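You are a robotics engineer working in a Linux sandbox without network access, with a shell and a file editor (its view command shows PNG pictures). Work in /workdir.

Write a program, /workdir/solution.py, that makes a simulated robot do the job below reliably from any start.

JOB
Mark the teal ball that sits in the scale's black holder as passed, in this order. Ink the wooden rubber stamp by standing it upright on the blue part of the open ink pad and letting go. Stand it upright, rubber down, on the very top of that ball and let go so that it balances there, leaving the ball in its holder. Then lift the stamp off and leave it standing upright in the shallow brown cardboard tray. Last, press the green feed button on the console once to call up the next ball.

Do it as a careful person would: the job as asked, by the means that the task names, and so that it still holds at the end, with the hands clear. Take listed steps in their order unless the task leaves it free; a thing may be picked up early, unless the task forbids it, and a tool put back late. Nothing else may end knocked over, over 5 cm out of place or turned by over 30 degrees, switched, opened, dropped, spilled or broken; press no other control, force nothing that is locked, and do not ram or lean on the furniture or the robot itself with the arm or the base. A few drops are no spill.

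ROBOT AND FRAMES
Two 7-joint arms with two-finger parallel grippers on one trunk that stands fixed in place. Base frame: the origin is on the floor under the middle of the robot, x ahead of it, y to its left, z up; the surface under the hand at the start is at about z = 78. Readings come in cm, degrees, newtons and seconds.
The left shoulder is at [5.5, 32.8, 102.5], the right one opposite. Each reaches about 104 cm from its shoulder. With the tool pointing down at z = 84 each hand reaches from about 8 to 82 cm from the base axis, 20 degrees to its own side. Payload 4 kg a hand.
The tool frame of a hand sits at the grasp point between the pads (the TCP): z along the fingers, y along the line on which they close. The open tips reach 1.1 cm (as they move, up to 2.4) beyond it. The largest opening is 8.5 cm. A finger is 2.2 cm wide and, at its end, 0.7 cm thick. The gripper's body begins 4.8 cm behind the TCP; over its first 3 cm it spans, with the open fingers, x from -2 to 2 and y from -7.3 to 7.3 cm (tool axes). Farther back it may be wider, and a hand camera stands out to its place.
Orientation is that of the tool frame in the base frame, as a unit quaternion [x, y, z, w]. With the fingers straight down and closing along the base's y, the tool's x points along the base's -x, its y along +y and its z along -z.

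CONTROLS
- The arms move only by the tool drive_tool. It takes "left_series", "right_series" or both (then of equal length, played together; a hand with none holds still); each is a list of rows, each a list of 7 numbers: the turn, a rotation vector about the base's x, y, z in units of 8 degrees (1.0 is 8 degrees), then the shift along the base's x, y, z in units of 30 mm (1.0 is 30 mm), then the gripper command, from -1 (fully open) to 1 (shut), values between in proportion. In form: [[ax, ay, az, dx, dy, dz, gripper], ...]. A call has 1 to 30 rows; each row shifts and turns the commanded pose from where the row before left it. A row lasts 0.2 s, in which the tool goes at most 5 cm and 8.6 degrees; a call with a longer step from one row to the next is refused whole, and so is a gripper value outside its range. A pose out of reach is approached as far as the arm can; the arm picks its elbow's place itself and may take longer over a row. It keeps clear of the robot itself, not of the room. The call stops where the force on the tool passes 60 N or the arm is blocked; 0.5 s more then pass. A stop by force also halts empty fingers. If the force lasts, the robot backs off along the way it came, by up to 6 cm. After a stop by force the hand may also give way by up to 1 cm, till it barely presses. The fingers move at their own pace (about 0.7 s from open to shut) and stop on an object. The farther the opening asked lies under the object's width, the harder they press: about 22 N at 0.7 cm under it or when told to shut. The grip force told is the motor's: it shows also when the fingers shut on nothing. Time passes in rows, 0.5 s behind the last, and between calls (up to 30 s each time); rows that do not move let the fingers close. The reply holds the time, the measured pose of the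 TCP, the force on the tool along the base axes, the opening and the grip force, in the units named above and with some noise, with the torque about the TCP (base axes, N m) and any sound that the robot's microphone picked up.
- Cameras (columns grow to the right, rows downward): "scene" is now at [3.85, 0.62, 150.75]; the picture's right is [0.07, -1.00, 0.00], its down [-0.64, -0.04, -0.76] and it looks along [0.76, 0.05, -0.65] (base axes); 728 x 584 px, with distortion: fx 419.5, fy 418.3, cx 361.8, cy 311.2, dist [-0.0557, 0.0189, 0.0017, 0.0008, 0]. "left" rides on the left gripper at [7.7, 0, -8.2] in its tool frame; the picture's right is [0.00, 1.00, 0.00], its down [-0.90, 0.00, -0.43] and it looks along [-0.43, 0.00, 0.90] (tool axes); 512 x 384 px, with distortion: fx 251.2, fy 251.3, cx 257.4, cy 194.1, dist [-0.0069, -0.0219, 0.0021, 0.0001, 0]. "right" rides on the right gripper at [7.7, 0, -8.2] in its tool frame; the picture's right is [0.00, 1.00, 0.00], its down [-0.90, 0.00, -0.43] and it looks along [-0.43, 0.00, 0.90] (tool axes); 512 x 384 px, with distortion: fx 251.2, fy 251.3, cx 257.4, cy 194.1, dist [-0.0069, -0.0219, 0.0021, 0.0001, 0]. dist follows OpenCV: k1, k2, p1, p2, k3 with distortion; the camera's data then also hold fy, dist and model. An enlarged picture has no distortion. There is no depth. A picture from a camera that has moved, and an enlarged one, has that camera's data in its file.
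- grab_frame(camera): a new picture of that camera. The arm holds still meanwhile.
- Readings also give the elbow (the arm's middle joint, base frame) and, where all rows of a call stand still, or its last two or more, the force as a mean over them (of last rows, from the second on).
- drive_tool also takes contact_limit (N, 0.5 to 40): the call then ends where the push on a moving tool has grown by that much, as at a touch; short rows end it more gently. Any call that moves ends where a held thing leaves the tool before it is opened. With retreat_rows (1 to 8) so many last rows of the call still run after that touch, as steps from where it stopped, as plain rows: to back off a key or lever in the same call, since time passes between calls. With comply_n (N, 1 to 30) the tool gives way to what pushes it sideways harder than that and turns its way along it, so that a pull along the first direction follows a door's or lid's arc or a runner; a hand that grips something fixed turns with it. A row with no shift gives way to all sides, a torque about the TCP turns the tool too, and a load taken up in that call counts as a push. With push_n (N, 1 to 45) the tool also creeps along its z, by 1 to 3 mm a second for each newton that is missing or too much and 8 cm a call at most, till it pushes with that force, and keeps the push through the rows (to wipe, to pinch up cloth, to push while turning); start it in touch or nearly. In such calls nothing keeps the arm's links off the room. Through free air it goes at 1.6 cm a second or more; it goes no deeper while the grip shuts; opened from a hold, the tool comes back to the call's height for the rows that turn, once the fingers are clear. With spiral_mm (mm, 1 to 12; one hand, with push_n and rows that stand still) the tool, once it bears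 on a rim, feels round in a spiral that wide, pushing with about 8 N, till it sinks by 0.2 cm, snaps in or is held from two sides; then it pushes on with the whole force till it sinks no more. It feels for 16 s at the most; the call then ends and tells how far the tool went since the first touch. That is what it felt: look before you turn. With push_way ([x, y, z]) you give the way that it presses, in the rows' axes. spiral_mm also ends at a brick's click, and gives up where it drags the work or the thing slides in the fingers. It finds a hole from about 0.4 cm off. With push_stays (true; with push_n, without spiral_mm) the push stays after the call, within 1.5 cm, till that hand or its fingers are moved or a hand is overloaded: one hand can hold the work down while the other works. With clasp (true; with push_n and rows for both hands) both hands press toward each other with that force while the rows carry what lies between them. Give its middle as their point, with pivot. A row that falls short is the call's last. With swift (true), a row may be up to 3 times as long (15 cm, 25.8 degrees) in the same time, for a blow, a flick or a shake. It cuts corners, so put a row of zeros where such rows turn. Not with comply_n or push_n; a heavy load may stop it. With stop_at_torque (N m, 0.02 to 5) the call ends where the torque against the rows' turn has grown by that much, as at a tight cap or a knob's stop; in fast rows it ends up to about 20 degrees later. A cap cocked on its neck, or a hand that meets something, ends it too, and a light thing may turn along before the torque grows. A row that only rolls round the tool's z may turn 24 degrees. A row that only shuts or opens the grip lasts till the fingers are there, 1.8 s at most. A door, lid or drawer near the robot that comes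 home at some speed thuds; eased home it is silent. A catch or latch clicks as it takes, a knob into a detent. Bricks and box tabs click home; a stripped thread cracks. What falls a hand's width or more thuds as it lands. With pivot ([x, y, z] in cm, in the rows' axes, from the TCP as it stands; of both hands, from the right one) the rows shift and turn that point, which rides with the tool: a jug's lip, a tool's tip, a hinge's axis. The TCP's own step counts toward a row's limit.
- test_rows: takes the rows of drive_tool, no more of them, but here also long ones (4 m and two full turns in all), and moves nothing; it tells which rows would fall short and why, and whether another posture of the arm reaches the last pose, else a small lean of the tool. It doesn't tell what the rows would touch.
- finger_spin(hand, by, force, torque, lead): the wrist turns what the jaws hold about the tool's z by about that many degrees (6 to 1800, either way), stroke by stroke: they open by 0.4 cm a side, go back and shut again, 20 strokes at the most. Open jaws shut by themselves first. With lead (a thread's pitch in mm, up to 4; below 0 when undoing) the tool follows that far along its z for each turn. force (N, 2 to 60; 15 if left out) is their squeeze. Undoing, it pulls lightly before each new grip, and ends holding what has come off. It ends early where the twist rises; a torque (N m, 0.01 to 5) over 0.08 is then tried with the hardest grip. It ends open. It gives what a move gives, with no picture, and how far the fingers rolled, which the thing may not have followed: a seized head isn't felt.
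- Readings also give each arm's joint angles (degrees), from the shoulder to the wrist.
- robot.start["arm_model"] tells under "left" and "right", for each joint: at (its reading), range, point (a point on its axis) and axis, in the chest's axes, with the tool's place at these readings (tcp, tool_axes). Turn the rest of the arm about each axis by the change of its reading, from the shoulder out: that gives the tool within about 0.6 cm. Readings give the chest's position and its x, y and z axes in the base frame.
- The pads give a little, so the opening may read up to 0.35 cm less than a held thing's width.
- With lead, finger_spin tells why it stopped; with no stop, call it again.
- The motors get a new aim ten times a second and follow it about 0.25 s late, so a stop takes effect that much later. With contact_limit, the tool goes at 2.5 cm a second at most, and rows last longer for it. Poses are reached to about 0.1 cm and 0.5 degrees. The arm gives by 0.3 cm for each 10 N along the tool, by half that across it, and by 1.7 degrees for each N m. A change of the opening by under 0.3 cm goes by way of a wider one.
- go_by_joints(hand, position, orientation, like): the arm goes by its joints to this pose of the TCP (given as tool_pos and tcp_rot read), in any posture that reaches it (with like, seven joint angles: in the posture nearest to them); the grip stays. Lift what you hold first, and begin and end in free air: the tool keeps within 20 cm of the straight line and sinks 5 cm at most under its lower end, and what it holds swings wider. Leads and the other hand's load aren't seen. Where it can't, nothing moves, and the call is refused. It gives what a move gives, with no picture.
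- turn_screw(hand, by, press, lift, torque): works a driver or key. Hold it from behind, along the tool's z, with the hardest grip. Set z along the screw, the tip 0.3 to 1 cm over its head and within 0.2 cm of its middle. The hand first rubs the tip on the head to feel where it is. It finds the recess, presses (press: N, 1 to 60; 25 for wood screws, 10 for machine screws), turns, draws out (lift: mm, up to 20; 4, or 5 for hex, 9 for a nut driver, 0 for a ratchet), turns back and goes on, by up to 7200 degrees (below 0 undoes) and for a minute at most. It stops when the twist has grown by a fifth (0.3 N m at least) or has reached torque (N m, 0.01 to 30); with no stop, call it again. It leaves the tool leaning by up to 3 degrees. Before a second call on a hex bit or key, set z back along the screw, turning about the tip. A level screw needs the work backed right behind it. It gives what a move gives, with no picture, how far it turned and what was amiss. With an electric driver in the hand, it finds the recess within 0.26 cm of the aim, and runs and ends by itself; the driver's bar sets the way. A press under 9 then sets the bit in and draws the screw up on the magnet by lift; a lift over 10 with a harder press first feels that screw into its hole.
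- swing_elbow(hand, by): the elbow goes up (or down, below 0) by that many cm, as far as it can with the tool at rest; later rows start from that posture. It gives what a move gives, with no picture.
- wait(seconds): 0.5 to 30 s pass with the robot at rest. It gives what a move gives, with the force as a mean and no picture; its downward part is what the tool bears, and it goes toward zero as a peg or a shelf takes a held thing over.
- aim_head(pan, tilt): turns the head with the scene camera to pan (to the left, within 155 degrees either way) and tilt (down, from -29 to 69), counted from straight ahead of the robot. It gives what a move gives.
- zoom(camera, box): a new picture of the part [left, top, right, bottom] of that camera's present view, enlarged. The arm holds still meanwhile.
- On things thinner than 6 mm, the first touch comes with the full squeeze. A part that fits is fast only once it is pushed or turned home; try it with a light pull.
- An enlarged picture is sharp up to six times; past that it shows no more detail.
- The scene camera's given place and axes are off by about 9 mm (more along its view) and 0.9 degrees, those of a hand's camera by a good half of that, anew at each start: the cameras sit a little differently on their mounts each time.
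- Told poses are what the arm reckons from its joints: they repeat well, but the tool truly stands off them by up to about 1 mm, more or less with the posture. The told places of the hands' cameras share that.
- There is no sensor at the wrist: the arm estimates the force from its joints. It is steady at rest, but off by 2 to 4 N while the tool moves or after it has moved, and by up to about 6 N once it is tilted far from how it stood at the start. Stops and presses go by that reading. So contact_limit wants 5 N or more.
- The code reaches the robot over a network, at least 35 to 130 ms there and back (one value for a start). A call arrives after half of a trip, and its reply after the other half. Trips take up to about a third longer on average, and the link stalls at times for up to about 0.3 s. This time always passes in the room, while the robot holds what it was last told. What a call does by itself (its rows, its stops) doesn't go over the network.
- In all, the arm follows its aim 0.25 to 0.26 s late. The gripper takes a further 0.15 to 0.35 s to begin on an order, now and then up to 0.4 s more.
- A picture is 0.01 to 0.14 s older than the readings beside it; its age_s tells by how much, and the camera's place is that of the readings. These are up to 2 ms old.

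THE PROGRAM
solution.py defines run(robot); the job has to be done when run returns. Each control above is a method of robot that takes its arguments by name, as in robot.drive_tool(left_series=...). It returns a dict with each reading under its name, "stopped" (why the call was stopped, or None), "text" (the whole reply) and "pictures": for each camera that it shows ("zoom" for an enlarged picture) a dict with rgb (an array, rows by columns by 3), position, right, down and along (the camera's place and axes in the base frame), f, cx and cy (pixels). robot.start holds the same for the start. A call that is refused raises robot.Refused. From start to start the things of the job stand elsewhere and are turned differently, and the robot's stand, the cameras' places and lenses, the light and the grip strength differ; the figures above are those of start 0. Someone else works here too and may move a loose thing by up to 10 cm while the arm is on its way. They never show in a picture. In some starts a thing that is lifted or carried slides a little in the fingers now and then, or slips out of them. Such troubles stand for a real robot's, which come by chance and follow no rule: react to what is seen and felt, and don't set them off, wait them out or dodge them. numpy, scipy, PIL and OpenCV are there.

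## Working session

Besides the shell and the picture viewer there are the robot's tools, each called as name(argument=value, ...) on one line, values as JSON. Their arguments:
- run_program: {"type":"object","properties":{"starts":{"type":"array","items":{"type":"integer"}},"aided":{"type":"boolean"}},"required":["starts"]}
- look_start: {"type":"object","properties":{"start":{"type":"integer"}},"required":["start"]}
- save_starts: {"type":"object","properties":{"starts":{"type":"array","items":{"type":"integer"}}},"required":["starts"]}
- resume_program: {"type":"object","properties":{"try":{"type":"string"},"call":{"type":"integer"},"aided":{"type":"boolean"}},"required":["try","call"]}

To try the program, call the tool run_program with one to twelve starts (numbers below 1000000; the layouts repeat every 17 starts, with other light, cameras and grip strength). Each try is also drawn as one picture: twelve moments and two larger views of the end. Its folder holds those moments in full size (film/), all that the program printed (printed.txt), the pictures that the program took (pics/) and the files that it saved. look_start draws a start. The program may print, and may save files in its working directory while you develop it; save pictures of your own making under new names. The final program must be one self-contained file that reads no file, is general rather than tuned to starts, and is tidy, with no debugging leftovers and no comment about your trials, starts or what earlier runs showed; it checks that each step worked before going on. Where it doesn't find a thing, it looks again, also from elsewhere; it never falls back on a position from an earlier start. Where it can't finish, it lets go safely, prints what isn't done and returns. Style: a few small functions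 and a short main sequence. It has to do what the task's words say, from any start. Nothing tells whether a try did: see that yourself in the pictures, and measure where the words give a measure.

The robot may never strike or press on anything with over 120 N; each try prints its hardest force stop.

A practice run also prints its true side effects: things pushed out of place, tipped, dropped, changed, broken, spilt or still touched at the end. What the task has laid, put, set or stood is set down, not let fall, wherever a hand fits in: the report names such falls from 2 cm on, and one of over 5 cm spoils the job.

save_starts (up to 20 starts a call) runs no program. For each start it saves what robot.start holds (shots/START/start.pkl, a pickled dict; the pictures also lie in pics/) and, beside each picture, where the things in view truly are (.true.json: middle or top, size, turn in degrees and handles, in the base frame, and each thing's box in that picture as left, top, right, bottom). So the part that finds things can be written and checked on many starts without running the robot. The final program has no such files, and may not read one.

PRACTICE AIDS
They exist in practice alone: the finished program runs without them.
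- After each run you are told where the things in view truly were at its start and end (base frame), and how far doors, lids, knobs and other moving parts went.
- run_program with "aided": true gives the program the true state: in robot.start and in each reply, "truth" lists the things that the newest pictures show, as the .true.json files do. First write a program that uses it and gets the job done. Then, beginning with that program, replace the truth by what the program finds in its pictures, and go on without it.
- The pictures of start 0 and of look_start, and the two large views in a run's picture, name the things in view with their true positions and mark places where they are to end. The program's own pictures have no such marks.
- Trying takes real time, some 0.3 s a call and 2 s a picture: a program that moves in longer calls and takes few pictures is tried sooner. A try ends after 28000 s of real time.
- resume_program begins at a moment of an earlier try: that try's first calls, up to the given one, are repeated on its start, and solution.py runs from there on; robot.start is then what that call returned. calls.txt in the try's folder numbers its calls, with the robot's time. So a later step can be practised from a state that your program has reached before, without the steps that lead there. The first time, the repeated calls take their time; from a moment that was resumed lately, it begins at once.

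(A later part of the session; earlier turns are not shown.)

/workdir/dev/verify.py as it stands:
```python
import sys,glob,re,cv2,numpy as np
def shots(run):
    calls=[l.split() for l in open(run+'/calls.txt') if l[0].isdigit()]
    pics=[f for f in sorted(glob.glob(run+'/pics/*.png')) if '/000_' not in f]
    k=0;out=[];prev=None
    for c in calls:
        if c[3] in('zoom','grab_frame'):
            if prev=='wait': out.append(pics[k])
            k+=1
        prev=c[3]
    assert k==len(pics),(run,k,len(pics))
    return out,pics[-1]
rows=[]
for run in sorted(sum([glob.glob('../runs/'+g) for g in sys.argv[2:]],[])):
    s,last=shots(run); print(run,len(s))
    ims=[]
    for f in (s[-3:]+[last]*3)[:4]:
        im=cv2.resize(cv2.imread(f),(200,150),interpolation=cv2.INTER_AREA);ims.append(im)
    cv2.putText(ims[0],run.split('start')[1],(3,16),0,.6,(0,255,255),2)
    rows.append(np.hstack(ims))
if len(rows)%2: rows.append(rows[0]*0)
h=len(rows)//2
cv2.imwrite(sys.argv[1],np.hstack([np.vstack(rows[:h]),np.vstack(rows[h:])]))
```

View /workdir/dev/a.png

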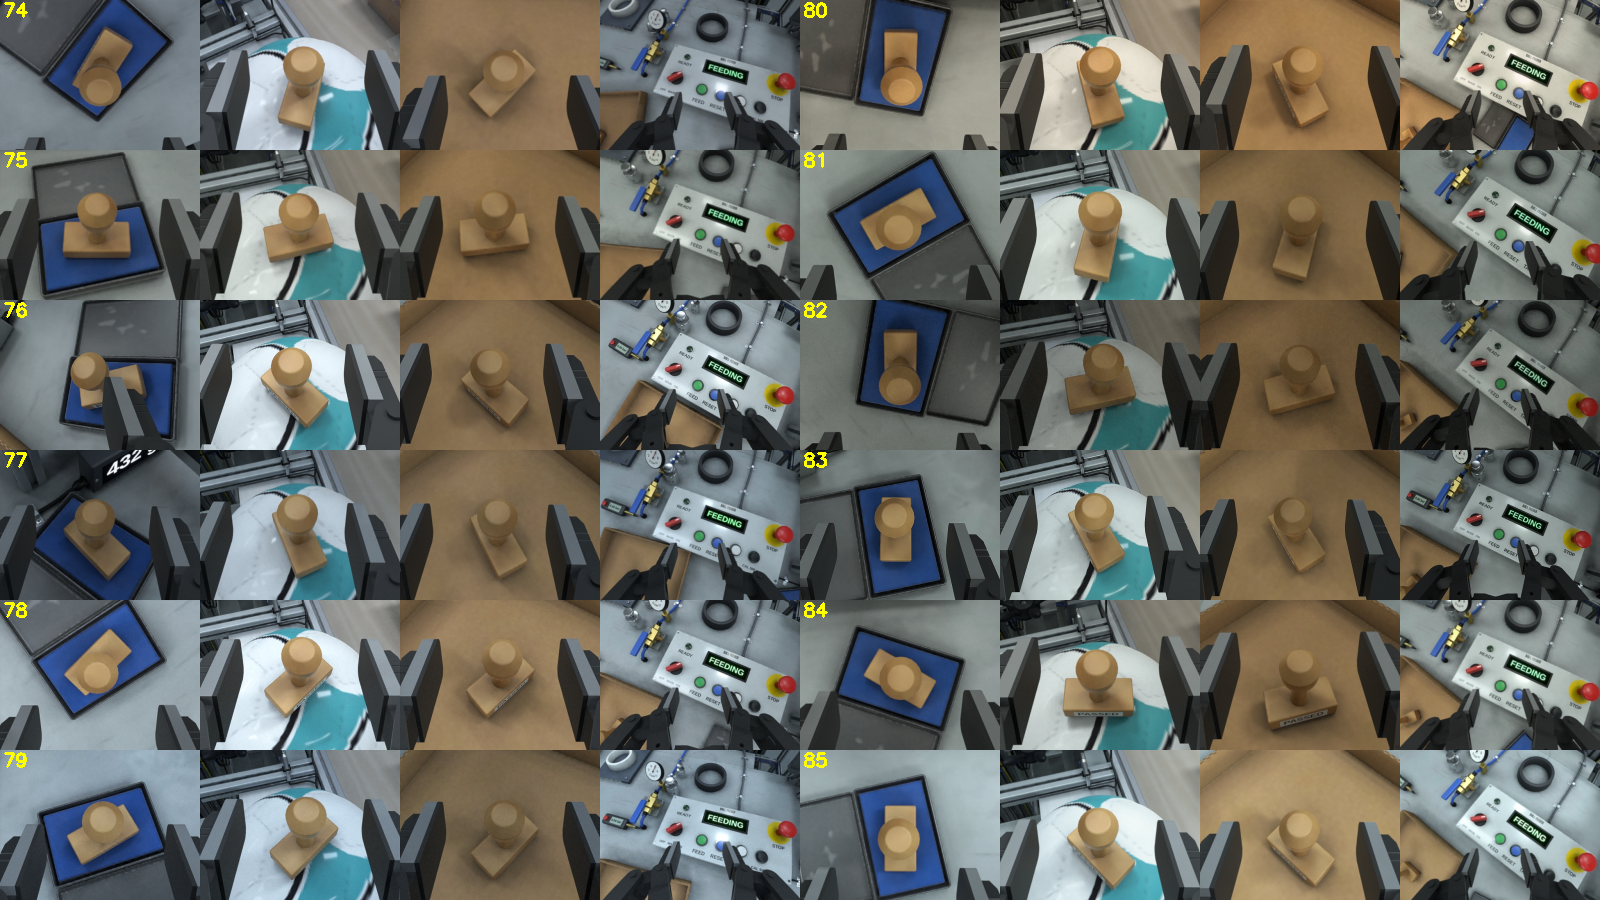

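run_program(starts=[86,87,88,89,90,311,5150,12345,48022,203040,515151,987654])

```text
start 86: the program ran to its end; ended at 179 s after 108 calls; force stops 0; side effects: none; picture: runs/033_start86/film.png
truly, at the start (base frame, cm): rubber stamp middle [38.4, -13.9, 81.7], turned -35.0 degrees; ink pad top [44.2, 4.9, 79.4], turned -175.0 degrees; soccer ball middle [69.8, -16.9, 113.0], turned -90.0 degrees; box lid top [47.8, 25.2, 78.4], turned 90.0 degrees; feed button middle [65.8, 18.5, 83.9], slid to -0.0 (shut 0.0, open 0.4); scale ball holder middle [69.9, -16.9, 100.5], slid to 0.06 (shut -0.1, open 0.4); box lid middle [47.8, 25.2, 80.0], turned 90.0 degrees; main switch middle [66.6, 25.5, 84.5], turned to 90.0 degrees (shut 0.0, open 90.0); air valve lever middle [69.1, 37.0, 84.0], turned to 90.0 degrees (shut 0.0, open 90.0); ink pad middle [44.5, 1.3, 78.8], turned -175.0 degrees; emergency stop middle [72.9, 0.5, 85.9], slid to 0.0 (shut 0.0, open 0.8); calibrate button middle [65.8, 4.4, 83.9], slid to -0.0 (shut 0.0, open 0.4); index card middle [43.0, -48.0, 78.1], turned -87.0 degrees
truly, at the end (base frame, cm): rubber stamp middle [47.9, 25.3, 82.1], turned 75.0 degrees; ink pad top [44.2, 4.9, 79.4], turned -175.0 degrees; soccer ball middle [69.8, -16.9, 113.0], turned -90.0 degrees; box lid top [47.8, 25.2, 78.4], turned 91.0 degrees; feed button middle [65.8, 18.5, 83.9], slid to -0.0 (shut 0.0, open 0.4); reset button middle [65.8, 13.8, 83.9], slid to -0.0 (shut 0.0, open 0.4); main switch middle [66.6, 25.5, 84.5], turned to 90.0 degrees (shut 0.0, open 90.0); tare button middle [65.8, 9.1, 83.9], slid to -0.0 (shut 0.0, open 0.4); calibrate button middle [65.8, 4.4, 83.9], slid to -0.0 (shut 0.0, open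 0.4); emergency stop middle [72.9, 0.5, 85.9], slid to 0.0 (shut 0.0, open 0.8); air valve lever middle [69.1, 37.0, 84.0], turned to 90.0 degrees (shut 0.0, open 90.0); box lid middle [47.8, 25.2, 80.0], turned 91.0 degrees; ink pad middle [44.5, 1.3, 78.8], turned -175.0 degrees; ball stand middle [90.0, 22.0, 79.4], turned -90.0 degrees; test weight middle [81.0, 40.1, 80.9], turned -90.0 degrees; scale ball holder middle [69.9, -16.9, 100.5], slid to 0.06 (shut -0.1, open 0.4)
truly, parts that move: feed button slides from 0 (shut) to 4 (open) mm: -0 at the start, -0 to 4 on the way, -0 at the end; scale ball holder slides from -1 (shut) to 4 (open) mm: 0.6 at the start, 0.6 to 0.7 on the way, 0.6 at the end; main switch turns from 0 (shut) to 90 (open) degrees: 90 at the start, 90 to 90 on the way, 90 at the end; air valve lever turns from 0 (shut) to 90 (open) degrees: 90 at the start, 90 to 90 on the way, 90 at the end; emergency stop slides from 0 (shut) to 8 (open) mm: 0 at the start, 0 to 0 on the way, 0 at the end; calibrate button slides from 0 (shut) to 4 (open) mm: -0 at the start, -0 to -0 on the way, -0 at the end; tare button slides from 0 (shut) to 4 (open) mm: -0 at the start, -0 to -0 on the way, -0 at the end; reset button slides from 0 (shut) to 4 (open) mm: -0 at the start, -0 to -0 on the way, -0 at the end

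start 87: the program ran to its end; ended at 191 s after 110 calls; force stops 0; side effects: none; picture: runs/033_start87/film.png
truly, at the start (base frame, cm): rubber stamp middle [36.8, -11.0, 81.7], turned 110.0 degrees; ink pad top [42.7, 4.9, 79.4], turned 68.0 degrees; soccer ball middle [69.8, -21.9, 113.0], turned -90.0 degrees; box lid top [46.4, 30.8, 78.4], turned 90.0 degrees; feed button middle [65.8, 13.5, 83.9], slid to -0.0 (shut 0.0, open 0.4); scale ball holder middle [69.9, -21.9, 100.5], slid to 0.06 (shut -0.1, open 0.4); box lid middle [46.4, 30.8, 80.0], turned 90.0 degrees; calibrate button middle [65.8, -0.6, 83.9], slid to -0.0 (shut 0.0, open 0.4); emergency stop middle [72.9, -4.5, 85.9], slid to 0.0 (shut 0.0, open 0.8); main switch middle [66.6, 20.5, 84.5], turned to 90.0 degrees (shut 0.0, open 90.0); air valve lever middle [69.1, 32.0, 84.0], turned to 90.0 degrees (shut 0.0, open 90.0); tare button middle [65.8, 4.1, 83.9], slid to -0.0 (shut 0.0, open 0.4); ink pad middle [39.3, 6.2, 78.8], turned 68.0 degrees
truly, at the end (base frame, cm): rubber stamp middle [46.3, 30.8, 82.1], turned 106.0 degrees; ink pad top [42.7, 4.7, 79.4], turned 68.0 degrees; soccer ball middle [69.8, -21.9, 113.0], turned -90.0 degrees; box lid top [46.4, 30.8, 78.4], turned 90.0 degrees; feed button middle [65.8, 13.5, 83.9], slid to -0.0 (shut 0.0, open 0.4); reset button middle [65.8, 8.8, 83.9], slid to -0.0 (shut 0.0, open 0.4); main switch middle [66.6, 20.5, 84.5], turned to 90.0 degrees (shut 0.0, open 90.0); tare button middle [65.8, 4.1, 83.9], slid to -0.0 (shut 0.0, open 0.4); calibrate button middle [65.8, -0.6, 83.9], slid to -0.0 (shut 0.0, open 0.4); emergency stop middle [72.9, -4.5, 85.9], slid to 0.0 (shut 0.0, open 0.8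); air valve lever middle [69.1, 32.0, 84.0], turned to 90.0 degrees (shut 0.0, open 90.0); ink pad middle [39.3, 6.0, 78.8], turned 68.0 degrees; box lid middle [46.4, 30.8, 80.0], turned 90.0 degrees; ball stand middle [90.0, 17.0, 79.4], turned -90.0 degrees; test weight middle [81.0, 36.3, 80.9], turned -90.0 degrees; scale ball holder middle [69.9, -21.9, 100.5], slid to 0.06 (shut -0.1, open 0.4)
truly, parts that move: feed button slides from 0 (shut) to 4 (open) mm: -0 at the start, -0 to 4 on the way, -0 at the end; scale ball holder slides from -1 (shut) to 4 (open) mm: 0.6 at the start, 0.6 to 0.7 on the way, 0.6 at the end; calibrate button slides from 0 (shut) to 4 (open) mm: -0 at the start, -0 to -0 on the way, -0 at the end; emergency stop slides from 0 (shut) to 8 (open) mm: 0 at the start, 0 to 0 on the way, 0 at the end; main switch turns from 0 (shut) to 90 (open) degrees: 90 at the start, 90 to 90 on the way, 90 at the end; air valve lever turns from 0 (shut) to 90 (open) degrees: 90 at the start, 90 to 90 on the way, 90 at the end; tare button slides from 0 (shut) to 4 (open) mm: -0 at the start, -0 to -0 on the way, -0 at the end; reset button slides from 0 (shut) to 4 (open) mm: -0 at the start, -0 to -0 on the way, -0 at the end

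start 88: the program ran to its end; ended at 175 s after 106 calls; force stops 0; side effects: none; picture: runs/033_start88/film.png
truly, at the start (base frame, cm): rubber stamp middle [46.6, -24.5, 81.7], turned 81.0 degrees; ink pad top [48.9, -8.3, 79.4], turned -24.0 degrees; soccer ball middle [74.8, -26.9, 113.0], turned -90.0 degrees; box lid top [49.0, 33.7, 78.4], turned -102.0 degrees; feed button middle [70.8, 8.5, 83.9], slid to -0.0 (shut 0.0, open 0.4); scale ball holder middle [74.9, -26.9, 100.5], slid to 0.06 (shut -0.1, open 0.4); box lid middle [49.0, 33.7, 80.0], turned -102.0 degrees; ink pad middle [50.3, -5.0, 78.8], turned -24.0 degrees; calibrate button middle [70.8, -5.6, 83.9], slid to -0.0 (shut 0.0, open 0.4); emergency stop middle [77.9, -9.5, 85.9], slid to 0.0 (shut 0.0, open 0.8); tare button middle [70.8, -0.9, 83.9], slid to -0.0 (shut 0.0, open 0.4)
truly, at the end (base frame, cm): rubber stamp middle [49.1, 33.7, 82.1], turned -132.0 degrees; ink pad top [48.8, -8.3, 79.4], turned -24.0 degrees; soccer ball middle [74.8, -26.9, 113.0], turned -90.0 degrees; box lid top [49.1, 33.7, 78.4], turned -102.0 degrees; feed button middle [70.8, 8.5, 83.9], slid to -0.0 (shut 0.0, open 0.4); reset button middle [70.8, 3.8, 83.9], slid to -0.0 (shut 0.0, open 0.4); main switch middle [71.6, 15.5, 84.5], turned to 90.0 degrees (shut 0.0, open 90.0); tare button middle [70.8, -0.9, 83.9], slid to -0.0 (shut 0.0, open 0.4); calibrate button middle [70.8, -5.6, 83.9], slid to -0.0 (shut 0.0, open 0.4); emergency stop middle [77.9, -9.5, 85.9], slid to 0.0 (shut 0.0, open 0.8); air valve lever middle [74.1, 27.0, 84.0], turned to 90.0 degrees (shut 0.0, open 90.0); ink pad middle [50.2, -5.0, 78.8], turned -24.0 degrees; ball stand middle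 [95.0, 12.0, 79.4], turned -90.0 degrees; test weight middle [86.0, 31.9, 80.9], turned -90.0 degrees; scale ball holder middle [74.9, -26.9, 100.5], slid to 0.06 (shut -0.1, open 0.4); box lid middle [49.1, 33.7, 80.0], turned -102.0 degrees
truly, parts that move: feed button slides from 0 (shut) to 4 (open) mm: -0 at the start, -0 to 4 on the way, -0 at the end; scale ball holder slides from -1 (shut) to 4 (open) mm: 0.6 at the start, 0.6 to 0.7 on the way, 0.6 at the end; calibrate button slides from 0 (shut) to 4 (open) mm: -0 at the start, -0 to -0 on the way, -0 at the end; emergency stop slides from 0 (shut) to 8 (open) mm: 0 at the start, 0 to 0 on the way, 0 at the end; tare button slides from 0 (shut) to 4 (open) mm: -0 at the start, -0 to -0 on the way, -0 at the end; reset button slides from 0 (shut) to 4 (open) mm: -0 at the start, -0 to -0 on the way, -0 at the end; main switch turns from 0 (shut) to 90 (open) degrees: 90 at the start, 90 to 90 on the way, 90 at the end; air valve lever turns from 0 (shut) to 90 (open) degrees: 90 at the start, 90 to 90 on the way, 90 at the end

start 89: the program ran to its end; ended at 161 s after 101 calls; force stops 0; side effects: none; picture: runs/033_start89/film.png
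truly, at the start (base frame, cm): rubber stamp middle [40.0, -19.0, 81.7], turned -9.0 degrees; ink pad top [59.7, -1.3, 79.4], turned 22.0 degrees; soccer ball middle [74.8, -21.9, 113.0], turned -90.0 degrees; box lid top [46.1, 29.0, 78.4], turned -90.0 degrees; feed button middle [70.8, 13.5, 83.9], slid to -0.0 (shut 0.0, open 0.4); scale ball holder middle [74.9, -21.9, 100.5], slid to 0.06 (shut -0.1, open 0.4); box lid middle [46.1, 29.0, 80.0], turned -90.0 degrees; ink pad middle [58.3, 2.1, 78.8], turned 22.0 degrees; calibrate button middle [70.8, -0.6, 83.9], slid to -0.0 (shut 0.0, open 0.4); emergency stop middle [77.9, -4.5, 85.9], slid to 0.0 (shut 0.0, open 0.8)
truly, at the end (base frame, cm): rubber stamp middle [46.1, 29.1, 82.1], turned 109.0 degrees; ink pad top [59.6, -1.3, 79.4], turned 22.0 degrees; soccer ball middle [74.8, -21.9, 113.0], turned -90.0 degrees; box lid top [46.1, 29.0, 78.4], turned -90.0 degrees; feed button middle [70.8, 13.5, 83.9], slid to -0.0 (shut 0.0, open 0.4); reset button middle [70.8, 8.8, 83.9], slid to -0.0 (shut 0.0, open 0.4); tare button middle [70.8, 4.1, 83.9], slid to -0.0 (shut 0.0, open 0.4); main switch middle [71.6, 20.5, 84.5], turned to 90.0 degrees (shut 0.0, open 90.0); calibrate button middle [70.8, -0.6, 83.9], slid to -0.0 (shut 0.0, open 0.4); emergency stop middle [77.9, -4.5, 85.9], slid to 0.0 (shut 0.0, open 0.8); ink pad middle [58.2, 2.1, 78.8], turned 22.0 degrees; air valve lever middle [74.1, 32.0, 84.0], turned to 90.0 degrees (shut 0.0, open 90.0); ball stand middle [95.0, 17.0, 79.4], turned -90.0 degrees; box lid middle [46.1, 29.0, 80.0], turned -90.0 degrees; scale ball holder middle [74.9, -21.9, 100.5], slid to 0.06 (shut -0.1, open 0.4); test weight middle [80.1, 40.5, 80.9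], turned -90.0 degrees
truly, parts that move: feed button slides from 0 (shut) to 4 (open) mm: -0 at the start, -0 to 4 on the way, -0 at the end; scale ball holder slides from -1 (shut) to 4 (open) mm: 0.6 at the start, 0.6 to 0.7 on the way, 0.6 at the end; calibrate button slides from 0 (shut) to 4 (open) mm: -0 at the start, -0 to -0 on the way, -0 at the end; emergency stop slides from 0 (shut) to 8 (open) mm: 0 at the start, 0 to 0 on the way, 0 at the end; tare button slides from 0 (shut) to 4 (open) mm: -0 at the start, -0 to -0 on the way, -0 at the end; reset button slides from 0 (shut) to 4 (open) mm: -0 at the start, -0 to -0 on the way, -0 at the end; main switch turns from 0 (shut) to 90 (open) degrees: 90 at the start, 90 to 90 on the way, 90 at the end; air valve lever turns from 0 (shut) to 90 (open) degrees: 90 at the start, 90 to 90 on the way, 90 at the end

start 90: the program ran to its end; ended at 315 s after 189 calls; force stops 0; side effects: none; picture: runs/033_start90/film.png
truly, at the start (base frame, cm): rubber stamp middle [44.1, -14.8, 81.7], turned 93.0 degrees; ink pad top [49.8, 4.9, 79.4], turned -92.0 degrees; soccer ball middle [74.8, -21.9, 113.0], turned -90.0 degrees; box lid top [48.1, 26.3, 78.4], turned 172.0 degrees; feed button middle [70.8, 13.5, 83.9], slid to -0.0 (shut 0.0, open 0.4); scale ball holder middle [74.9, -21.9, 100.5], slid to 0.06 (shut -0.1, open 0.4); box lid middle [48.1, 26.3, 80.0], turned 172.0 degrees; calibrate button middle [70.8, -0.6, 83.9], slid to -0.0 (shut 0.0, open 0.4); emergency stop middle [77.9, -4.5, 85.9], slid to 0.0 (shut 0.0, open 0.8); ink pad middle [53.4, 4.8, 78.8], turned -92.0 degrees
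truly, at the end (base frame, cm): rubber stamp middle [48.2, 26.2, 82.1], turned 142.0 degrees; ink pad top [49.7, 5.1, 79.4], turned -92.0 degrees; soccer ball middle [74.8, -21.9, 113.0], turned -90.0 degrees; box lid top [48.1, 26.3, 78.4], turned 172.0 degrees; feed button middle [70.8, 13.5, 83.9], slid to -0.0 (shut 0.0, open 0.4); reset button middle [70.8, 8.8, 83.9], slid to -0.0 (shut 0.0, open 0.4); main switch middle [71.6, 20.5, 84.5], turned to 90.0 degrees (shut 0.0, open 90.0); tare button middle [70.8, 4.1, 83.9], slid to -0.0 (shut 0.0, open 0.4); calibrate button middle [70.8, -0.6, 83.9], slid to -0.0 (shut 0.0, open 0.4); emergency stop middle [77.9, -4.5, 85.9], slid to 0.0 (shut 0.0, open 0.8); air valve lever middle [74.1, 32.0, 84.0], turned to 90.0 degrees (shut 0.0, open 90.0); ink pad middle [53.3, 5.0, 78.8], turned -92.0 degrees; box lid middle [48.1, 26.3, 80.0], turned 172.0 degrees; ball stand middle [95.0, 17.0, 79.4], turned -90.0 degrees; scale ball holder middle [74.9, -21.9, 100.5], slid to 0.06 (shut -0.1, open 0.4); test weight middle [86.0, 37.5, 80.9], turned -90.0 degrees
truly, parts that move: feed button slides from 0 (shut) to 4 (open) mm: -0 at the start, -0 to 4 on the way, -0 at the end; scale ball holder slides from -1 (shut) to 4 (open) mm: 0.6 at the start, 0.6 to 0.7 on the way, 0.6 at the end; calibrate button slides from 0 (shut) to 4 (open) mm: -0 at the start, -0 to -0 on the way, -0 at the end; emergency stop slides from 0 (shut) to 8 (open) mm: 0 at the start, 0 to 0 on the way, 0 at the end; tare button slides from 0 (shut) to 4 (open) mm: -0 at the start, -0 to -0 on the way, -0 at the end; reset button slides from 0 (shut) to 4 (open) mm: -0 at the start, -0 to -0 on the way, -0 at the end; main switch turns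 from 0 (shut) to 90 (open) degrees: 90 at the start, 90 to 90 on the way, 90 at the end; air valve lever turns from 0 (shut) to 90 (open) degrees: 90 at the start, 90 to 90 on the way, 90 at the end
mark_ball: the stamp slipped out of the fingers
mark_ball: the stamp slipped out of the fingers

start 311: the program ran to its end; ended at 213 s after 136 calls; force stops 0; side effects: none; picture: runs/033_start311/film.png
truly, at the start (base frame, cm): rubber stamp middle [44.1, -14.8, 81.7], turned 93.0 degrees; ink pad top [49.8, 4.9, 79.4], turned -92.0 degrees; soccer ball middle [74.8, -21.9, 113.0], turned -90.0 degrees; box lid top [48.1, 26.3, 78.4], turned 172.0 degrees; feed button middle [70.8, 13.5, 83.9], slid to -0.0 (shut 0.0, open 0.4); scale ball holder middle [74.9, -21.9, 100.5], slid to 0.06 (shut -0.1, open 0.4); box lid middle [48.1, 26.3, 80.0], turned 172.0 degrees; calibrate button middle [70.8, -0.6, 83.9], slid to -0.0 (shut 0.0, open 0.4); emergency stop middle [77.9, -4.5, 85.9], slid to 0.0 (shut 0.0, open 0.8); ink pad middle [53.4, 4.8, 78.8], turned -92.0 degrees
truly, at the end (base frame, cm): rubber stamp middle [48.3, 26.3, 82.1], turned 141.0 degrees; ink pad top [49.8, 5.0, 79.4], turned -92.0 degrees; soccer ball middle [74.8, -21.9, 113.0], turned -90.0 degrees; box lid top [48.1, 26.3, 78.4], turned 172.0 degrees; feed button middle [70.8, 13.5, 83.9], slid to -0.0 (shut 0.0, open 0.4); reset button middle [70.8, 8.8, 83.9], slid to -0.0 (shut 0.0, open 0.4); main switch middle [71.6, 20.5, 84.5], turned to 90.0 degrees (shut 0.0, open 90.0); tare button middle [70.8, 4.1, 83.9], slid to -0.0 (shut 0.0, open 0.4); calibrate button middle [70.8, -0.6, 83.9], slid to -0.0 (shut 0.0, open 0.4); emergency stop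 middle [77.9, -4.5, 85.9], slid to 0.0 (shut 0.0, open 0.8); air valve lever middle [74.1, 32.0, 84.0], turned to 90.0 degrees (shut 0.0, open 90.0); ink pad middle [53.4, 4.8, 78.8], turned -92.0 degrees; box lid middle [48.1, 26.3, 80.0], turned 172.0 degrees; ball stand middle [95.0, 17.0, 79.4], turned -90.0 degrees; scale ball holder middle [74.9, -21.9, 100.5], slid to 0.06 (shut -0.1, open 0.4); test weight middle [86.0, 37.5, 80.9], turned -90.0 degrees
truly, parts that move: feed button slides from 0 (shut) to 4 (open) mm: -0 at the start, -0 to 4 on the way, -0 at the end; scale ball holder slides from -1 (shut) to 4 (open) mm: 0.6 at the start, 0.6 to 0.7 on the way, 0.6 at the end; calibrate button slides from 0 (shut) to 4 (open) mm: -0 at the start, -0 to -0 on the way, -0 at the end; emergency stop slides from 0 (shut) to 8 (open) mm: 0 at the start, 0 to 0 on the way, 0 at the end; tare button slides from 0 (shut) to 4 (open) mm: -0 at the start, -0 to -0 on the way, -0 at the end; reset button slides from 0 (shut) to 4 (open) mm: -0 at the start, -0 to -0 on the way, -0 at the end; main switch turns from 0 (shut) to 90 (open) degrees: 90 at the start, 90 to 90 on the way, 90 at the end; air valve lever turns from 0 (shut) to 90 (open) degrees: 90 at the start, 90 to 90 on the way, 90 at the end
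ink_stamp: the stamp slipped out of the fingers

start 5150: the program ran to its end; ended at 167 s after 105 calls; force stops 0; side effects: none; picture: runs/033_start5150/film.png
truly, at the start (base frame, cm): rubber stamp middle [50.9, -11.2, 81.7], turned 179.0 degrees; ink pad top [62.9, 4.1, 79.4], turned 67.0 degrees; soccer ball middle [79.8, -16.9, 113.0], turned -90.0 degrees; box lid top [56.8, 37.6, 78.4], turned 79.0 degrees; feed button middle [75.8, 18.5, 83.9], slid to -0.0 (shut 0.0, open 0.4); index card middle [53.0, -48.0, 78.1], turned -87.0 degrees; index card middle [53.0, -65.0, 78.1], turned -92.0 degrees; box lid middle [56.8, 37.6, 80.0], turned 79.0 degrees
truly, at the end (base frame, cm): rubber stamp middle [56.6, 37.6, 82.1], turned -71.0 degrees; ink pad top [63.0, 4.1, 79.4], turned 67.0 degrees; soccer ball middle [79.8, -16.9, 113.0], turned -90.0 degrees; box lid top [56.8, 37.6, 78.4], turned 79.0 degrees; feed button middle [75.8, 18.5, 83.9], slid to -0.0 (shut 0.0, open 0.4); reset button middle [75.8, 13.8, 83.9], slid to -0.0 (shut 0.0, open 0.4); tare button middle [75.8, 9.1, 83.9], slid to -0.0 (shut 0.0, open 0.4); main switch middle [76.6, 25.5, 84.5], turned to 90.0 degrees (shut 0.0, open 90.0); calibrate button middle [75.8, 4.4, 83.9], slid to -0.0 (shut 0.0, open 0.4); emergency stop middle [82.9, 0.5, 85.9], slid to 0.0 (shut 0.0, open 0.8); ink pad middle [59.6, 5.5, 78.8], turned 67.0 degrees; air valve lever middle [79.1, 37.0, 84.0], turned to 90.0 degrees (shut 0.0, open 90.0); box lid middle [56.8, 37.6, 80.0], turned 79.0 degrees; ball stand middle [100.0, 22.0, 79.4], turned -90.0 degrees; scale ball holder middle [79.9, -16.9, 100.5], slid to 0.06 (shut -0.1, open 0.4); test weight middle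 [91.0, 42.5, 80.9], turned -90.0 degrees
truly, parts that move: feed button slides from 0 (shut) to 4 (open) mm: -0 at the start, -0 to 4 on the way, -0 at the end; scale ball holder slides from -1 (shut) to 4 (open) mm: 0.6 at the start, 0.6 to 0.7 on the way, 0.6 at the end; calibrate button slides from 0 (shut) to 4 (open) mm: -0 at the start, -0 to -0 on the way, -0 at the end; emergency stop slides from 0 (shut) to 8 (open) mm: 0 at the start, 0 to 0 on the way, 0 at the end; tare button slides from 0 (shut) to 4 (open) mm: -0 at the start, -0 to -0 on the way, -0 at the end; reset button slides from 0 (shut) to 4 (open) mm: -0 at the start, -0 to -0 on the way, -0 at the end; main switch turns from 0 (shut) to 90 (open) degrees: 90 at the start, 90 to 90 on the way, 90 at the end; air valve lever turns from 0 (shut) to 90 (open) degrees: 90 at the start, 90 to 90 on the way, 90 at the end

start 12345: the program ran to its end; ended at 173 s after 109 calls; force stops 0; side effects: none; picture: runs/033_start12345/film.png
truly, at the start (base frame, cm): rubber stamp middle [46.6, -24.5, 81.7], turned 81.0 degrees; ink pad top [48.9, -8.3, 79.4], turned -24.0 degrees; soccer ball middle [74.8, -26.9, 113.0], turned -90.0 degrees; box lid top [49.0, 33.7, 78.4], turned -102.0 degrees; feed button middle [70.8, 8.5, 83.9], slid to -0.0 (shut 0.0, open 0.4); scale ball holder middle [74.9, -26.9, 100.5], slid to 0.06 (shut -0.1, open 0.4); box lid middle [49.0, 33.7, 80.0], turned -102.0 degrees; ink pad middle [50.3, -5.0, 78.8], turned -24.0 degrees; calibrate button middle [70.8, -5.6, 83.9], slid to -0.0 (shut 0.0, open 0.4); emergency stop middle [77.9, -9.5, 85.9], slid to 0.0 (shut 0.0, open 0.8); tare button middle [70.8, -0.9, 83.9], slid to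 -0.0 (shut 0.0, open 0.4)
truly, at the end (base frame, cm): rubber stamp middle [49.3, 34.1, 82.1], turned -131.0 degrees; ink pad top [48.8, -8.4, 79.4], turned -24.0 degrees; soccer ball middle [74.8, -26.9, 113.0], turned -90.0 degrees; box lid top [49.0, 33.6, 78.4], turned -102.0 degrees; feed button middle [70.8, 8.5, 83.9], slid to -0.0 (shut 0.0, open 0.4); reset button middle [70.8, 3.8, 83.9], slid to -0.0 (shut 0.0, open 0.4); main switch middle [71.6, 15.5, 84.5], turned to 90.0 degrees (shut 0.0, open 90.0); tare button middle [70.8, -0.9, 83.9], slid to -0.0 (shut 0.0, open 0.4); calibrate button middle [70.8, -5.6, 83.9], slid to -0.0 (shut 0.0, open 0.4); emergency stop middle [77.9, -9.5, 85.9], slid to 0.0 (shut 0.0, open 0.8); air valve lever middle [74.1, 27.0, 84.0], turned to 90.0 degrees (shut 0.0, open 90.0); ink pad middle [50.3, -5.1, 78.8], turned -24.0 degrees; ball stand middle [95.0, 12.0, 79.4], turned -90.0 degrees; test weight middle [86.0, 31.9, 80.9], turned -90.0 degrees; scale ball holder middle [74.9, -26.9, 100.5], slid to 0.06 (shut -0.1, open 0.4); box lid middle [49.0, 33.6, 80.0], turned -102.0 degrees
truly, parts that move: feed button slides from 0 (shut) to 4 (open) mm: -0 at the start, -0 to 4 on the way, -0 at the end; scale ball holder slides from -1 (shut) to 4 (open) mm: 0.6 at the start, 0.6 to 0.7 on the way, 0.6 at the end; calibrate button slides from 0 (shut) to 4 (open) mm: -0 at the start, -0 to -0 on the way, -0 at the end; emergency stop slides from 0 (shut) to 8 (open) mm: 0 at the start, 0 to 0 on the way, 0 at the end; tare button slides from 0 (shut) to 4 (open) mm: -0 at the start, -0 to -0 on the way, -0 at the end; reset button slides from 0 (shut) to 4 (open) mm: -0 at the start, -0 to -0 on the way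, -0 at the end; main switch turns from 0 (shut) to 90 (open) degrees: 90 at the start, 90 to 90 on the way, 90 at the end; air valve lever turns from 0 (shut) to 90 (open) degrees: 90 at the start, 90 to 90 on the way, 90 at the end

start 48022: the program ran to its end; ended at 177 s after 107 calls; force stops 0; side effects: none; picture: runs/033_start48022/film.png
truly, at the start (base frame, cm): rubber stamp middle [48.0, -11.9, 81.7], turned 126.0 degrees; ink pad top [58.9, 2.5, 79.4], turned -132.0 degrees; soccer ball middle [79.8, -16.9, 113.0], turned -90.0 degrees; box lid top [51.3, 34.0, 78.4], turned -90.0 degrees; feed button middle [75.8, 18.5, 83.9], slid to -0.0 (shut 0.0, open 0.4); index card middle [53.0, -48.0, 78.1], turned -87.0 degrees; box lid middle [51.3, 34.0, 80.0], turned -90.0 degrees; index card middle [53.0, -65.0, 78.1], turned -92.0 degrees
truly, at the end (base frame, cm): rubber stamp middle [51.4, 34.2, 82.1], turned 164.0 degrees; ink pad top [58.9, 2.5, 79.4], turned -132.0 degrees; soccer ball middle [79.8, -16.9, 113.0], turned -90.0 degrees; box lid top [51.3, 34.0, 78.4], turned -90.0 degrees; feed button middle [75.8, 18.5, 83.9], slid to -0.0 (shut 0.0, open 0.4); reset button middle [75.8, 13.8, 83.9], slid to -0.0 (shut 0.0, open 0.4); tare button middle [75.8, 9.1, 83.9], slid to -0.0 (shut 0.0, open 0.4); main switch middle [76.6, 25.5, 84.5], turned to 90.0 degrees (shut 0.0, open 90.0); calibrate button middle [75.8, 4.4, 83.9], slid to -0.0 (shut 0.0, open 0.4); emergency stop middle [82.9, 0.5, 85.9], slid to 0.0 (shut 0.0, open 0.8); air valve lever middle [79.1, 37.0, 84.0], turned to 90.0 degrees (shut 0.0, open 90.0); ink pad middle [61.5, 0.1, 78.8], turned -132.0 degrees; ball stand middle [100.0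, 22.0, 79.4], turned -90.0 degrees; box lid middle [51.3, 34.0, 80.0], turned -90.0 degrees; test weight middle [85.3, 45.5, 80.9], turned -90.0 degrees; test weight middle [93.3, 45.5, 80.4], turned -90.0 degrees
truly, parts that move: feed button slides from 0 (shut) to 4 (open) mm: -0 at the start, -0 to 4 on the way, -0 at the end; scale ball holder slides from -1 (shut) to 4 (open) mm: 0.6 at the start, 0.6 to 0.7 on the way, 0.6 at the end; calibrate button slides from 0 (shut) to 4 (open) mm: -0 at the start, -0 to -0 on the way, -0 at the end; emergency stop slides from 0 (shut) to 8 (open) mm: 0 at the start, 0 to 0 on the way, 0 at the end; tare button slides from 0 (shut) to 4 (open) mm: -0 at the start, -0 to -0 on the way, -0 at the end; reset button slides from 0 (shut) to 4 (open) mm: -0 at the start, -0 to -0 on the way, -0 at the end; main switch turns from 0 (shut) to 90 (open) degrees: 90 at the start, 90 to 90 on the way, 90 at the end; air valve lever turns from 0 (shut) to 90 (open) degrees: 90 at the start, 90 to 90 on the way, 90 at the end

start 203040: the program ran to its end; ended at 180 s after 109 calls; force stops 0; side effects: none; picture: runs/033_start203040/film.png
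truly, at the start (base frame, cm): rubber stamp middle [34.8, -14.7, 81.7], turned -23.0 degrees; ink pad top [56.1, -12.4, 79.4], turned 20.0 degrees; soccer ball middle [69.8, -16.9, 113.0], turned -90.0 degrees; box lid top [47.5, 30.5, 78.4], turned -84.0 degrees; feed button middle [65.8, 18.5, 83.9], slid to -0.0 (shut 0.0, open 0.4); scale ball holder middle [69.9, -16.9, 100.5], slid to 0.06 (shut -0.1, open 0.4); box lid middle [47.5, 30.5, 80.0], turned -84.0 degrees; ink pad middle [54.9, -9.0, 78.8], turned 20.0 degrees; main switch middle [66.6, 25.5, 84.5], turned to 90.0 degrees (shut 0.0, open 90.0); air valve lever middle [69.1, 37.0, 84.0], turned to 90.0 degrees (shut 0.0, open 90.0); emergency stop middle [72.9, 0.5, 85.9], slid to 0.0 (shut 0.0, open 0.8); calibrate button middle [65.8, 4.4, 83.9], slid to -0.0 (shut 0.0, open 0.4); index card middle [43.0, -48.0, 78.1], turned -87.0 degrees
truly, at the end (base frame, cm): rubber stamp middle [47.3, 30.4, 82.1], turned 100.0 degrees; ink pad top [56.1, -12.4, 79.4], turned 20.0 degrees; soccer ball middle [69.8, -16.9, 113.0], turned -90.0 degrees; box lid top [47.5, 30.4, 78.4], turned -84.0 degrees; feed button middle [65.8, 18.5, 83.9], slid to -0.0 (shut 0.0, open 0.4); reset button middle [65.8, 13.8, 83.9], slid to -0.0 (shut 0.0, open 0.4); tare button middle [65.8, 9.1, 83.9], slid to -0.0 (shut 0.0, open 0.4); main switch middle [66.6, 25.5, 84.5], turned to 90.0 degrees (shut 0.0, open 90.0); calibrate button middle [65.8, 4.4, 83.9], slid to -0.0 (shut 0.0, open 0.4); emergency stop middle [72.9, 0.5, 85.9], slid to 0.0 (shut 0.0, open 0.8); air valve lever middle [69.1, 37.0, 84.0], turned to 90.0 degrees (shut 0.0, open 90.0); box lid middle [47.5, 30.4, 80.0], turned -84.0 degrees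; test weight middle [81.0, 33.8, 80.9], turned -90.0 degrees; ball stand middle [90.0, 22.0, 79.4], turned -90.0 degrees; ink pad middle [54.9, -9.0, 78.8], turned 20.0 degrees; test weight middle [89.0, 33.8, 80.4], turned -90.0 degrees
truly, parts that move: feed button slides from 0 (shut) to 4 (open) mm: -0 at the start, -0 to 4 on the way, -0 at the end; scale ball holder slides from -1 (shut) to 4 (open) mm: 0.6 at the start, 0.6 to 0.7 on the way, 0.6 at the end; main switch turns from 0 (shut) to 90 (open) degrees: 90 at the start, 90 to 90 on the way, 90 at the end; air valve lever turns from 0 (shut) to 90 (open) degrees: 90 at the start, 90 to 90 on the way, 90 at the end; emergency stop slides from 0 (shut) to 8 (open) mm: 0 at the start, 0 to 0 on the way, 0 at the end; calibrate button slides from 0 (shut) to 4 (open) mm: -0 at the start, -0 to -0 on the way, -0 at the end; tare button slides from 0 (shut) to 4 (open) mm: -0 at the start, -0 to -0 on the way, -0 at the end; reset button slides from 0 (shut) to 4 (open) mm: -0 at the start, -0 to -0 on the way, -0 at the end

start 515151: the program ran to its end; ended at 176 s after 104 calls; force stops 0; side effects: none; picture: runs/033_start515151/film.png
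truly, at the start (base frame, cm): rubber stamp middle [50.4, -8.3, 81.7], turned 115.0 degrees; ink pad top [57.1, 4.2, 79.4], turned 13.0 degrees; soccer ball middle [79.8, -16.9, 113.0], turned -90.0 degrees; box lid top [52.9, 34.0, 78.4], turned -90.0 degrees; feed button middle [75.8, 18.5, 83.9], slid to -0.0 (shut 0.0, open 0.4); index card middle [53.0, -48.0, 78.1], turned -87.0 degrees; box lid middle [52.9, 34.0, 80.0], turned -90.0 degrees; index card middle [53.0, -65.0, 78.1], turned -92.0 degrees
truly, at the end (base frame, cm): rubber stamp middle [52.8, 34.3, 82.1], turned -104.0 degrees; ink pad top [57.1, 4.2, 79.4], turned 13.0 degrees; soccer ball middle [79.8, -16.9, 113.0], turned -90.0 degrees; box lid top [52.9, 34.0, 78.4], turned -90.0 degrees; feed button middle [75.8, 18.5, 83.9], slid to -0.0 (shut 0.0, open 0.4); reset button middle [75.8, 13.8, 83.9], slid to -0.0 (shut 0.0, open 0.4); tare button middle [75.8, 9.1, 83.9], slid to -0.0 (shut 0.0, open 0.4); main switch middle [76.6, 25.5, 84.5], turned to 90.0 degrees (shut 0.0, open 90.0); calibrate button middle [75.8, 4.4, 83.9], slid to -0.0 (shut 0.0, open 0.4); emergency stop middle [82.9, 0.5, 85.9], slid to 0.0 (shut 0.0, open 0.8); air valve lever middle [79.1, 37.0, 84.0], turned to 90.0 degrees (shut 0.0, open 90.0); ink pad middle [56.3, 7.7, 78.8], turned 13.0 degrees; box lid middle [52.9, 34.0, 80.0], turned -90.0 degrees; ball stand middle [100.0, 22.0, 79.4], turned -90.0 degrees; scale ball holder middle [79.9, -16.9, 100.5], slid to 0.06 (shut -0.1, open 0.4); test weight middle [86.9, 45.5, 80.9], turned -90.0 degrees
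truly, parts that move: feed button slides from 0 (shut) to 4 (open) mm: -0 at the start, -0 to 4 on the way, -0 at the end; scale ball holder slides from -1 (shut) to 4 (open) mm: 0.6 at the start, 0.6 to 0.7 on the way, 0.6 at the end; calibrate button slides from 0 (shut) to 4 (open) mm: -0 at the start, -0 to -0 on the way, -0 at the end; emergency stop slides from 0 (shut) to 8 (open) mm: 0 at the start, 0 to 0 on the way, 0 at the end; tare button slides from 0 (shut) to 4 (open) mm: -0 at the start, -0 to -0 on the way, -0 at the end; reset button slides from 0 (shut) to 4 (open) mm: -0 at the start, -0 to -0 on the way, -0 at the end; main switch turns from 0 (shut) to 90 (open) degrees: 90 at the start, 90 to 90 on the way, 90 at the end; air valve lever turns from 0 (shut) to 90 (open) degrees: 90 at the start, 90 to 90 on the way, 90 at the end

start 987654: the program ran to its end; ended at 161 s after 102 calls; force stops 0; side effects: none; picture: runs/033_start987654/film.png
truly, at the start (base frame, cm): rubber stamp middle [44.1, -14.8, 81.7], turned 93.0 degrees; ink pad top [49.8, 4.9, 79.4], turned -92.0 degrees; soccer ball middle [74.8, -21.9, 113.0], turned -90.0 degrees; box lid top [48.1, 26.3, 78.4], turned 172.0 degrees; feed button middle [70.8, 13.5, 83.9], slid to -0.0 (shut 0.0, open 0.4); scale ball holder middle [74.9, -21.9, 100.5], slid to 0.06 (shut -0.1, open 0.4); box lid middle [48.1, 26.3, 80.0], turned 172.0 degrees; calibrate button middle [70.8, -0.6, 83.9], slid to -0.0 (shut 0.0, open 0.4); emergency stop middle [77.9, -4.5, 85.9], slid to 0.0 (shut 0.0, open 0.8); ink pad middle [53.4, 4.8, 78.8], turned -92.0 degrees
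truly, at the end (base frame, cm): rubber stamp middle [47.8, 26.5, 82.1], turned 139.0 degrees; ink pad top [49.8, 4.8, 79.4], turned -92.0 degrees; soccer ball middle [74.8, -21.9, 113.0], turned -90.0 degrees; box lid top [48.1, 26.3, 78.4], turned 172.0 degrees; feed button middle [70.8, 13.5, 83.9], slid to -0.0 (shut 0.0, open 0.4); reset button middle [70.8, 8.8, 83.9], slid to -0.0 (shut 0.0, open 0.4); tare button middle [70.8, 4.1, 83.9], slid to -0.0 (shut 0.0, open 0.4); main switch middle [71.6, 20.5, 84.5], turned to 90.0 degrees (shut 0.0, open 90.0); calibrate button middle [70.8, -0.6, 83.9], slid to -0.0 (shut 0.0, open 0.4); emergency stop middle [77.9, -4.5, 85.9], slid to 0.0 (shut 0.0, open 0.8); air valve lever middle [74.1, 32.0, 84.0], turned to 90.0 degrees (shut 0.0, open 90.0); ink pad middle [53.4, 4.7, 78.8], turned -92.0 degrees; box lid middle [48.1, 26.3, 80.0], turned 172.0 degrees; ball stand middle [95.0, 17.0, 79.4], turned -90.0 degrees; scale ball holder middle [74.9, -21.9, 100.5], slid to 0.06 (shut -0.1, open 0.4); test weight middle [86.0, 37.5, 80.9], turned -90.0 degrees
truly, parts that move: feed button slides from 0 (shut) to 4 (open) mm: -0 at the start, -0 to 4 on the way, -0 at the end; scale ball holder slides from -1 (shut) to 4 (open) mm: 0.6 at the start, 0.6 to 0.7 on the way, 0.6 at the end; calibrate button slides from 0 (shut) to 4 (open) mm: -0 at the start, -0 to -0 on the way, -0 at the end; emergency stop slides from 0 (shut) to 8 (open) mm: 0 at the start, 0 to 0 on the way, 0 at the end; tare button slides from 0 (shut) to 4 (open) mm: -0 at the start, -0 to -0 on the way, -0 at the end; reset button slides from 0 (shut) to 4 (open) mm: -0 at the start, -0 to -0 on the way, -0 at the end; main switch turns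 from 0 (shut) to 90 (open) degrees: 90 at the start, 90 to 90 on the way, 90 at the end; air valve lever turns from 0 (shut) to 90 (open) degrees: 90 at the start, 90 to 90 on the way, 90 at the end
```

```bash
cd /workdir/dev; python3 verify.py a.png '033_*' | tr '\n' ' '; cmp ../solution.py old/final_032.py && echo same; grep -c "slipped" ../runs/03[23]_*/printed.txt | grep -v ":0"; grep -l "Not done" ../runs/03[23]_*/printed.txt
```

```text
../runs/033_start12345 3 ../runs/033_start203040 3 ../runs/033_start311 3 ../runs/033_start48022 3 ../runs/033_start5150 3 ../runs/033_start515151 3 ../runs/033_start86 3 ../runs/033_start87 3 ../runs/033_start88 3 ../runs/033_start89 3 ../runs/033_start90 5 ../runs/033_start987654 3 same
../runs/032_start75/printed.txt:2
../runs/032_start76/printed.txt:2
../runs/033_start311/printed.txt:1
../runs/033_start90/printed.txt:2
```

View /workdir/dev/a.png

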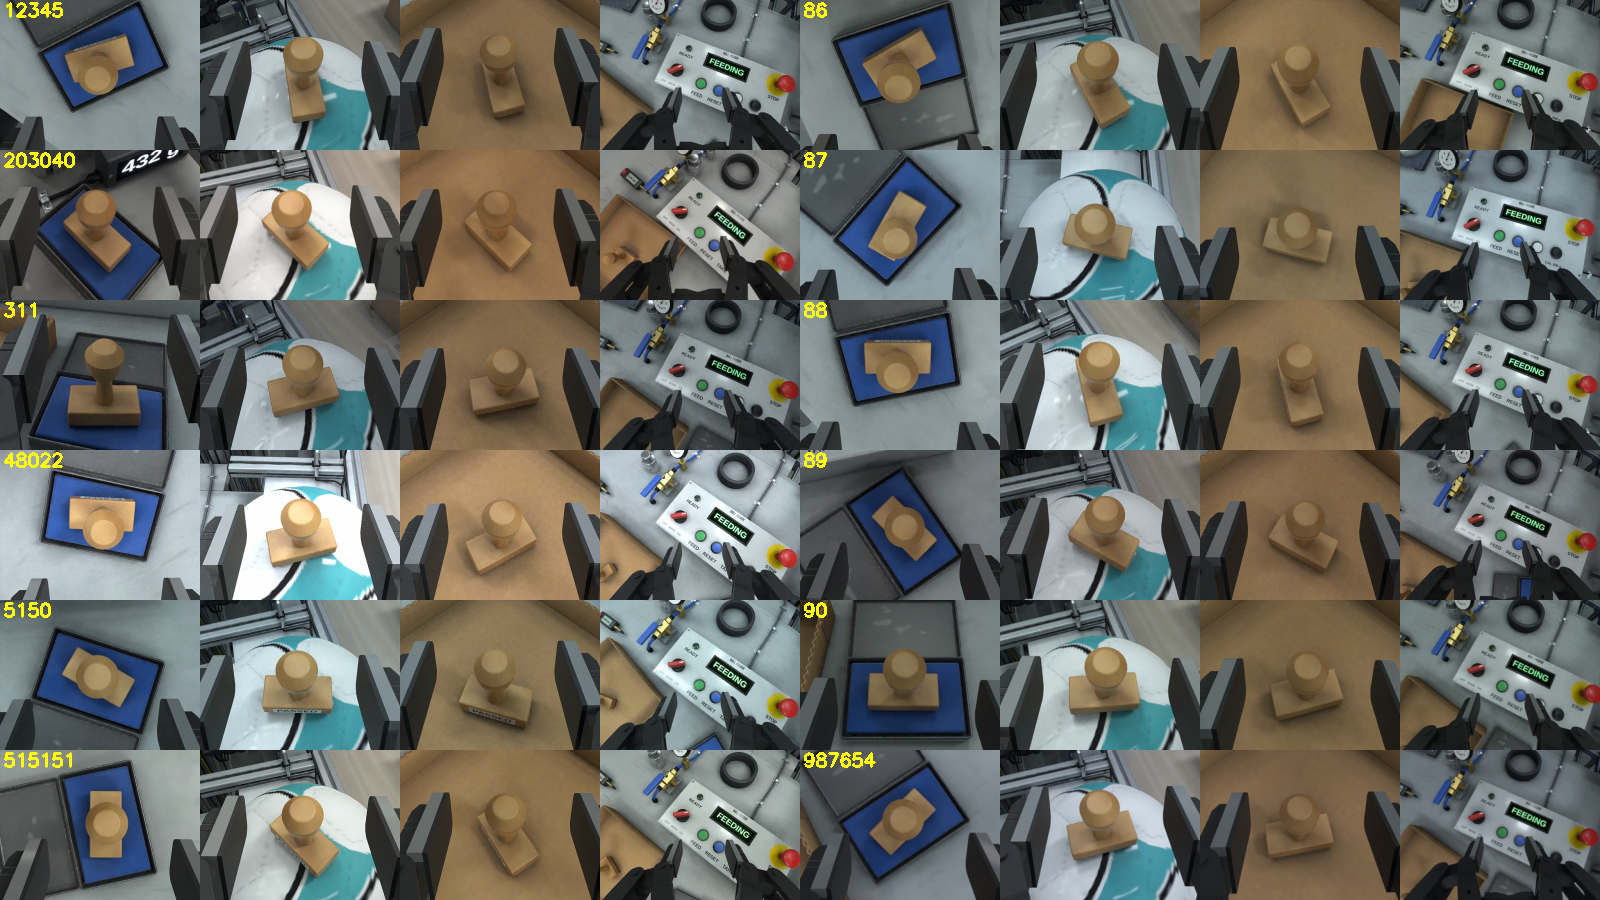

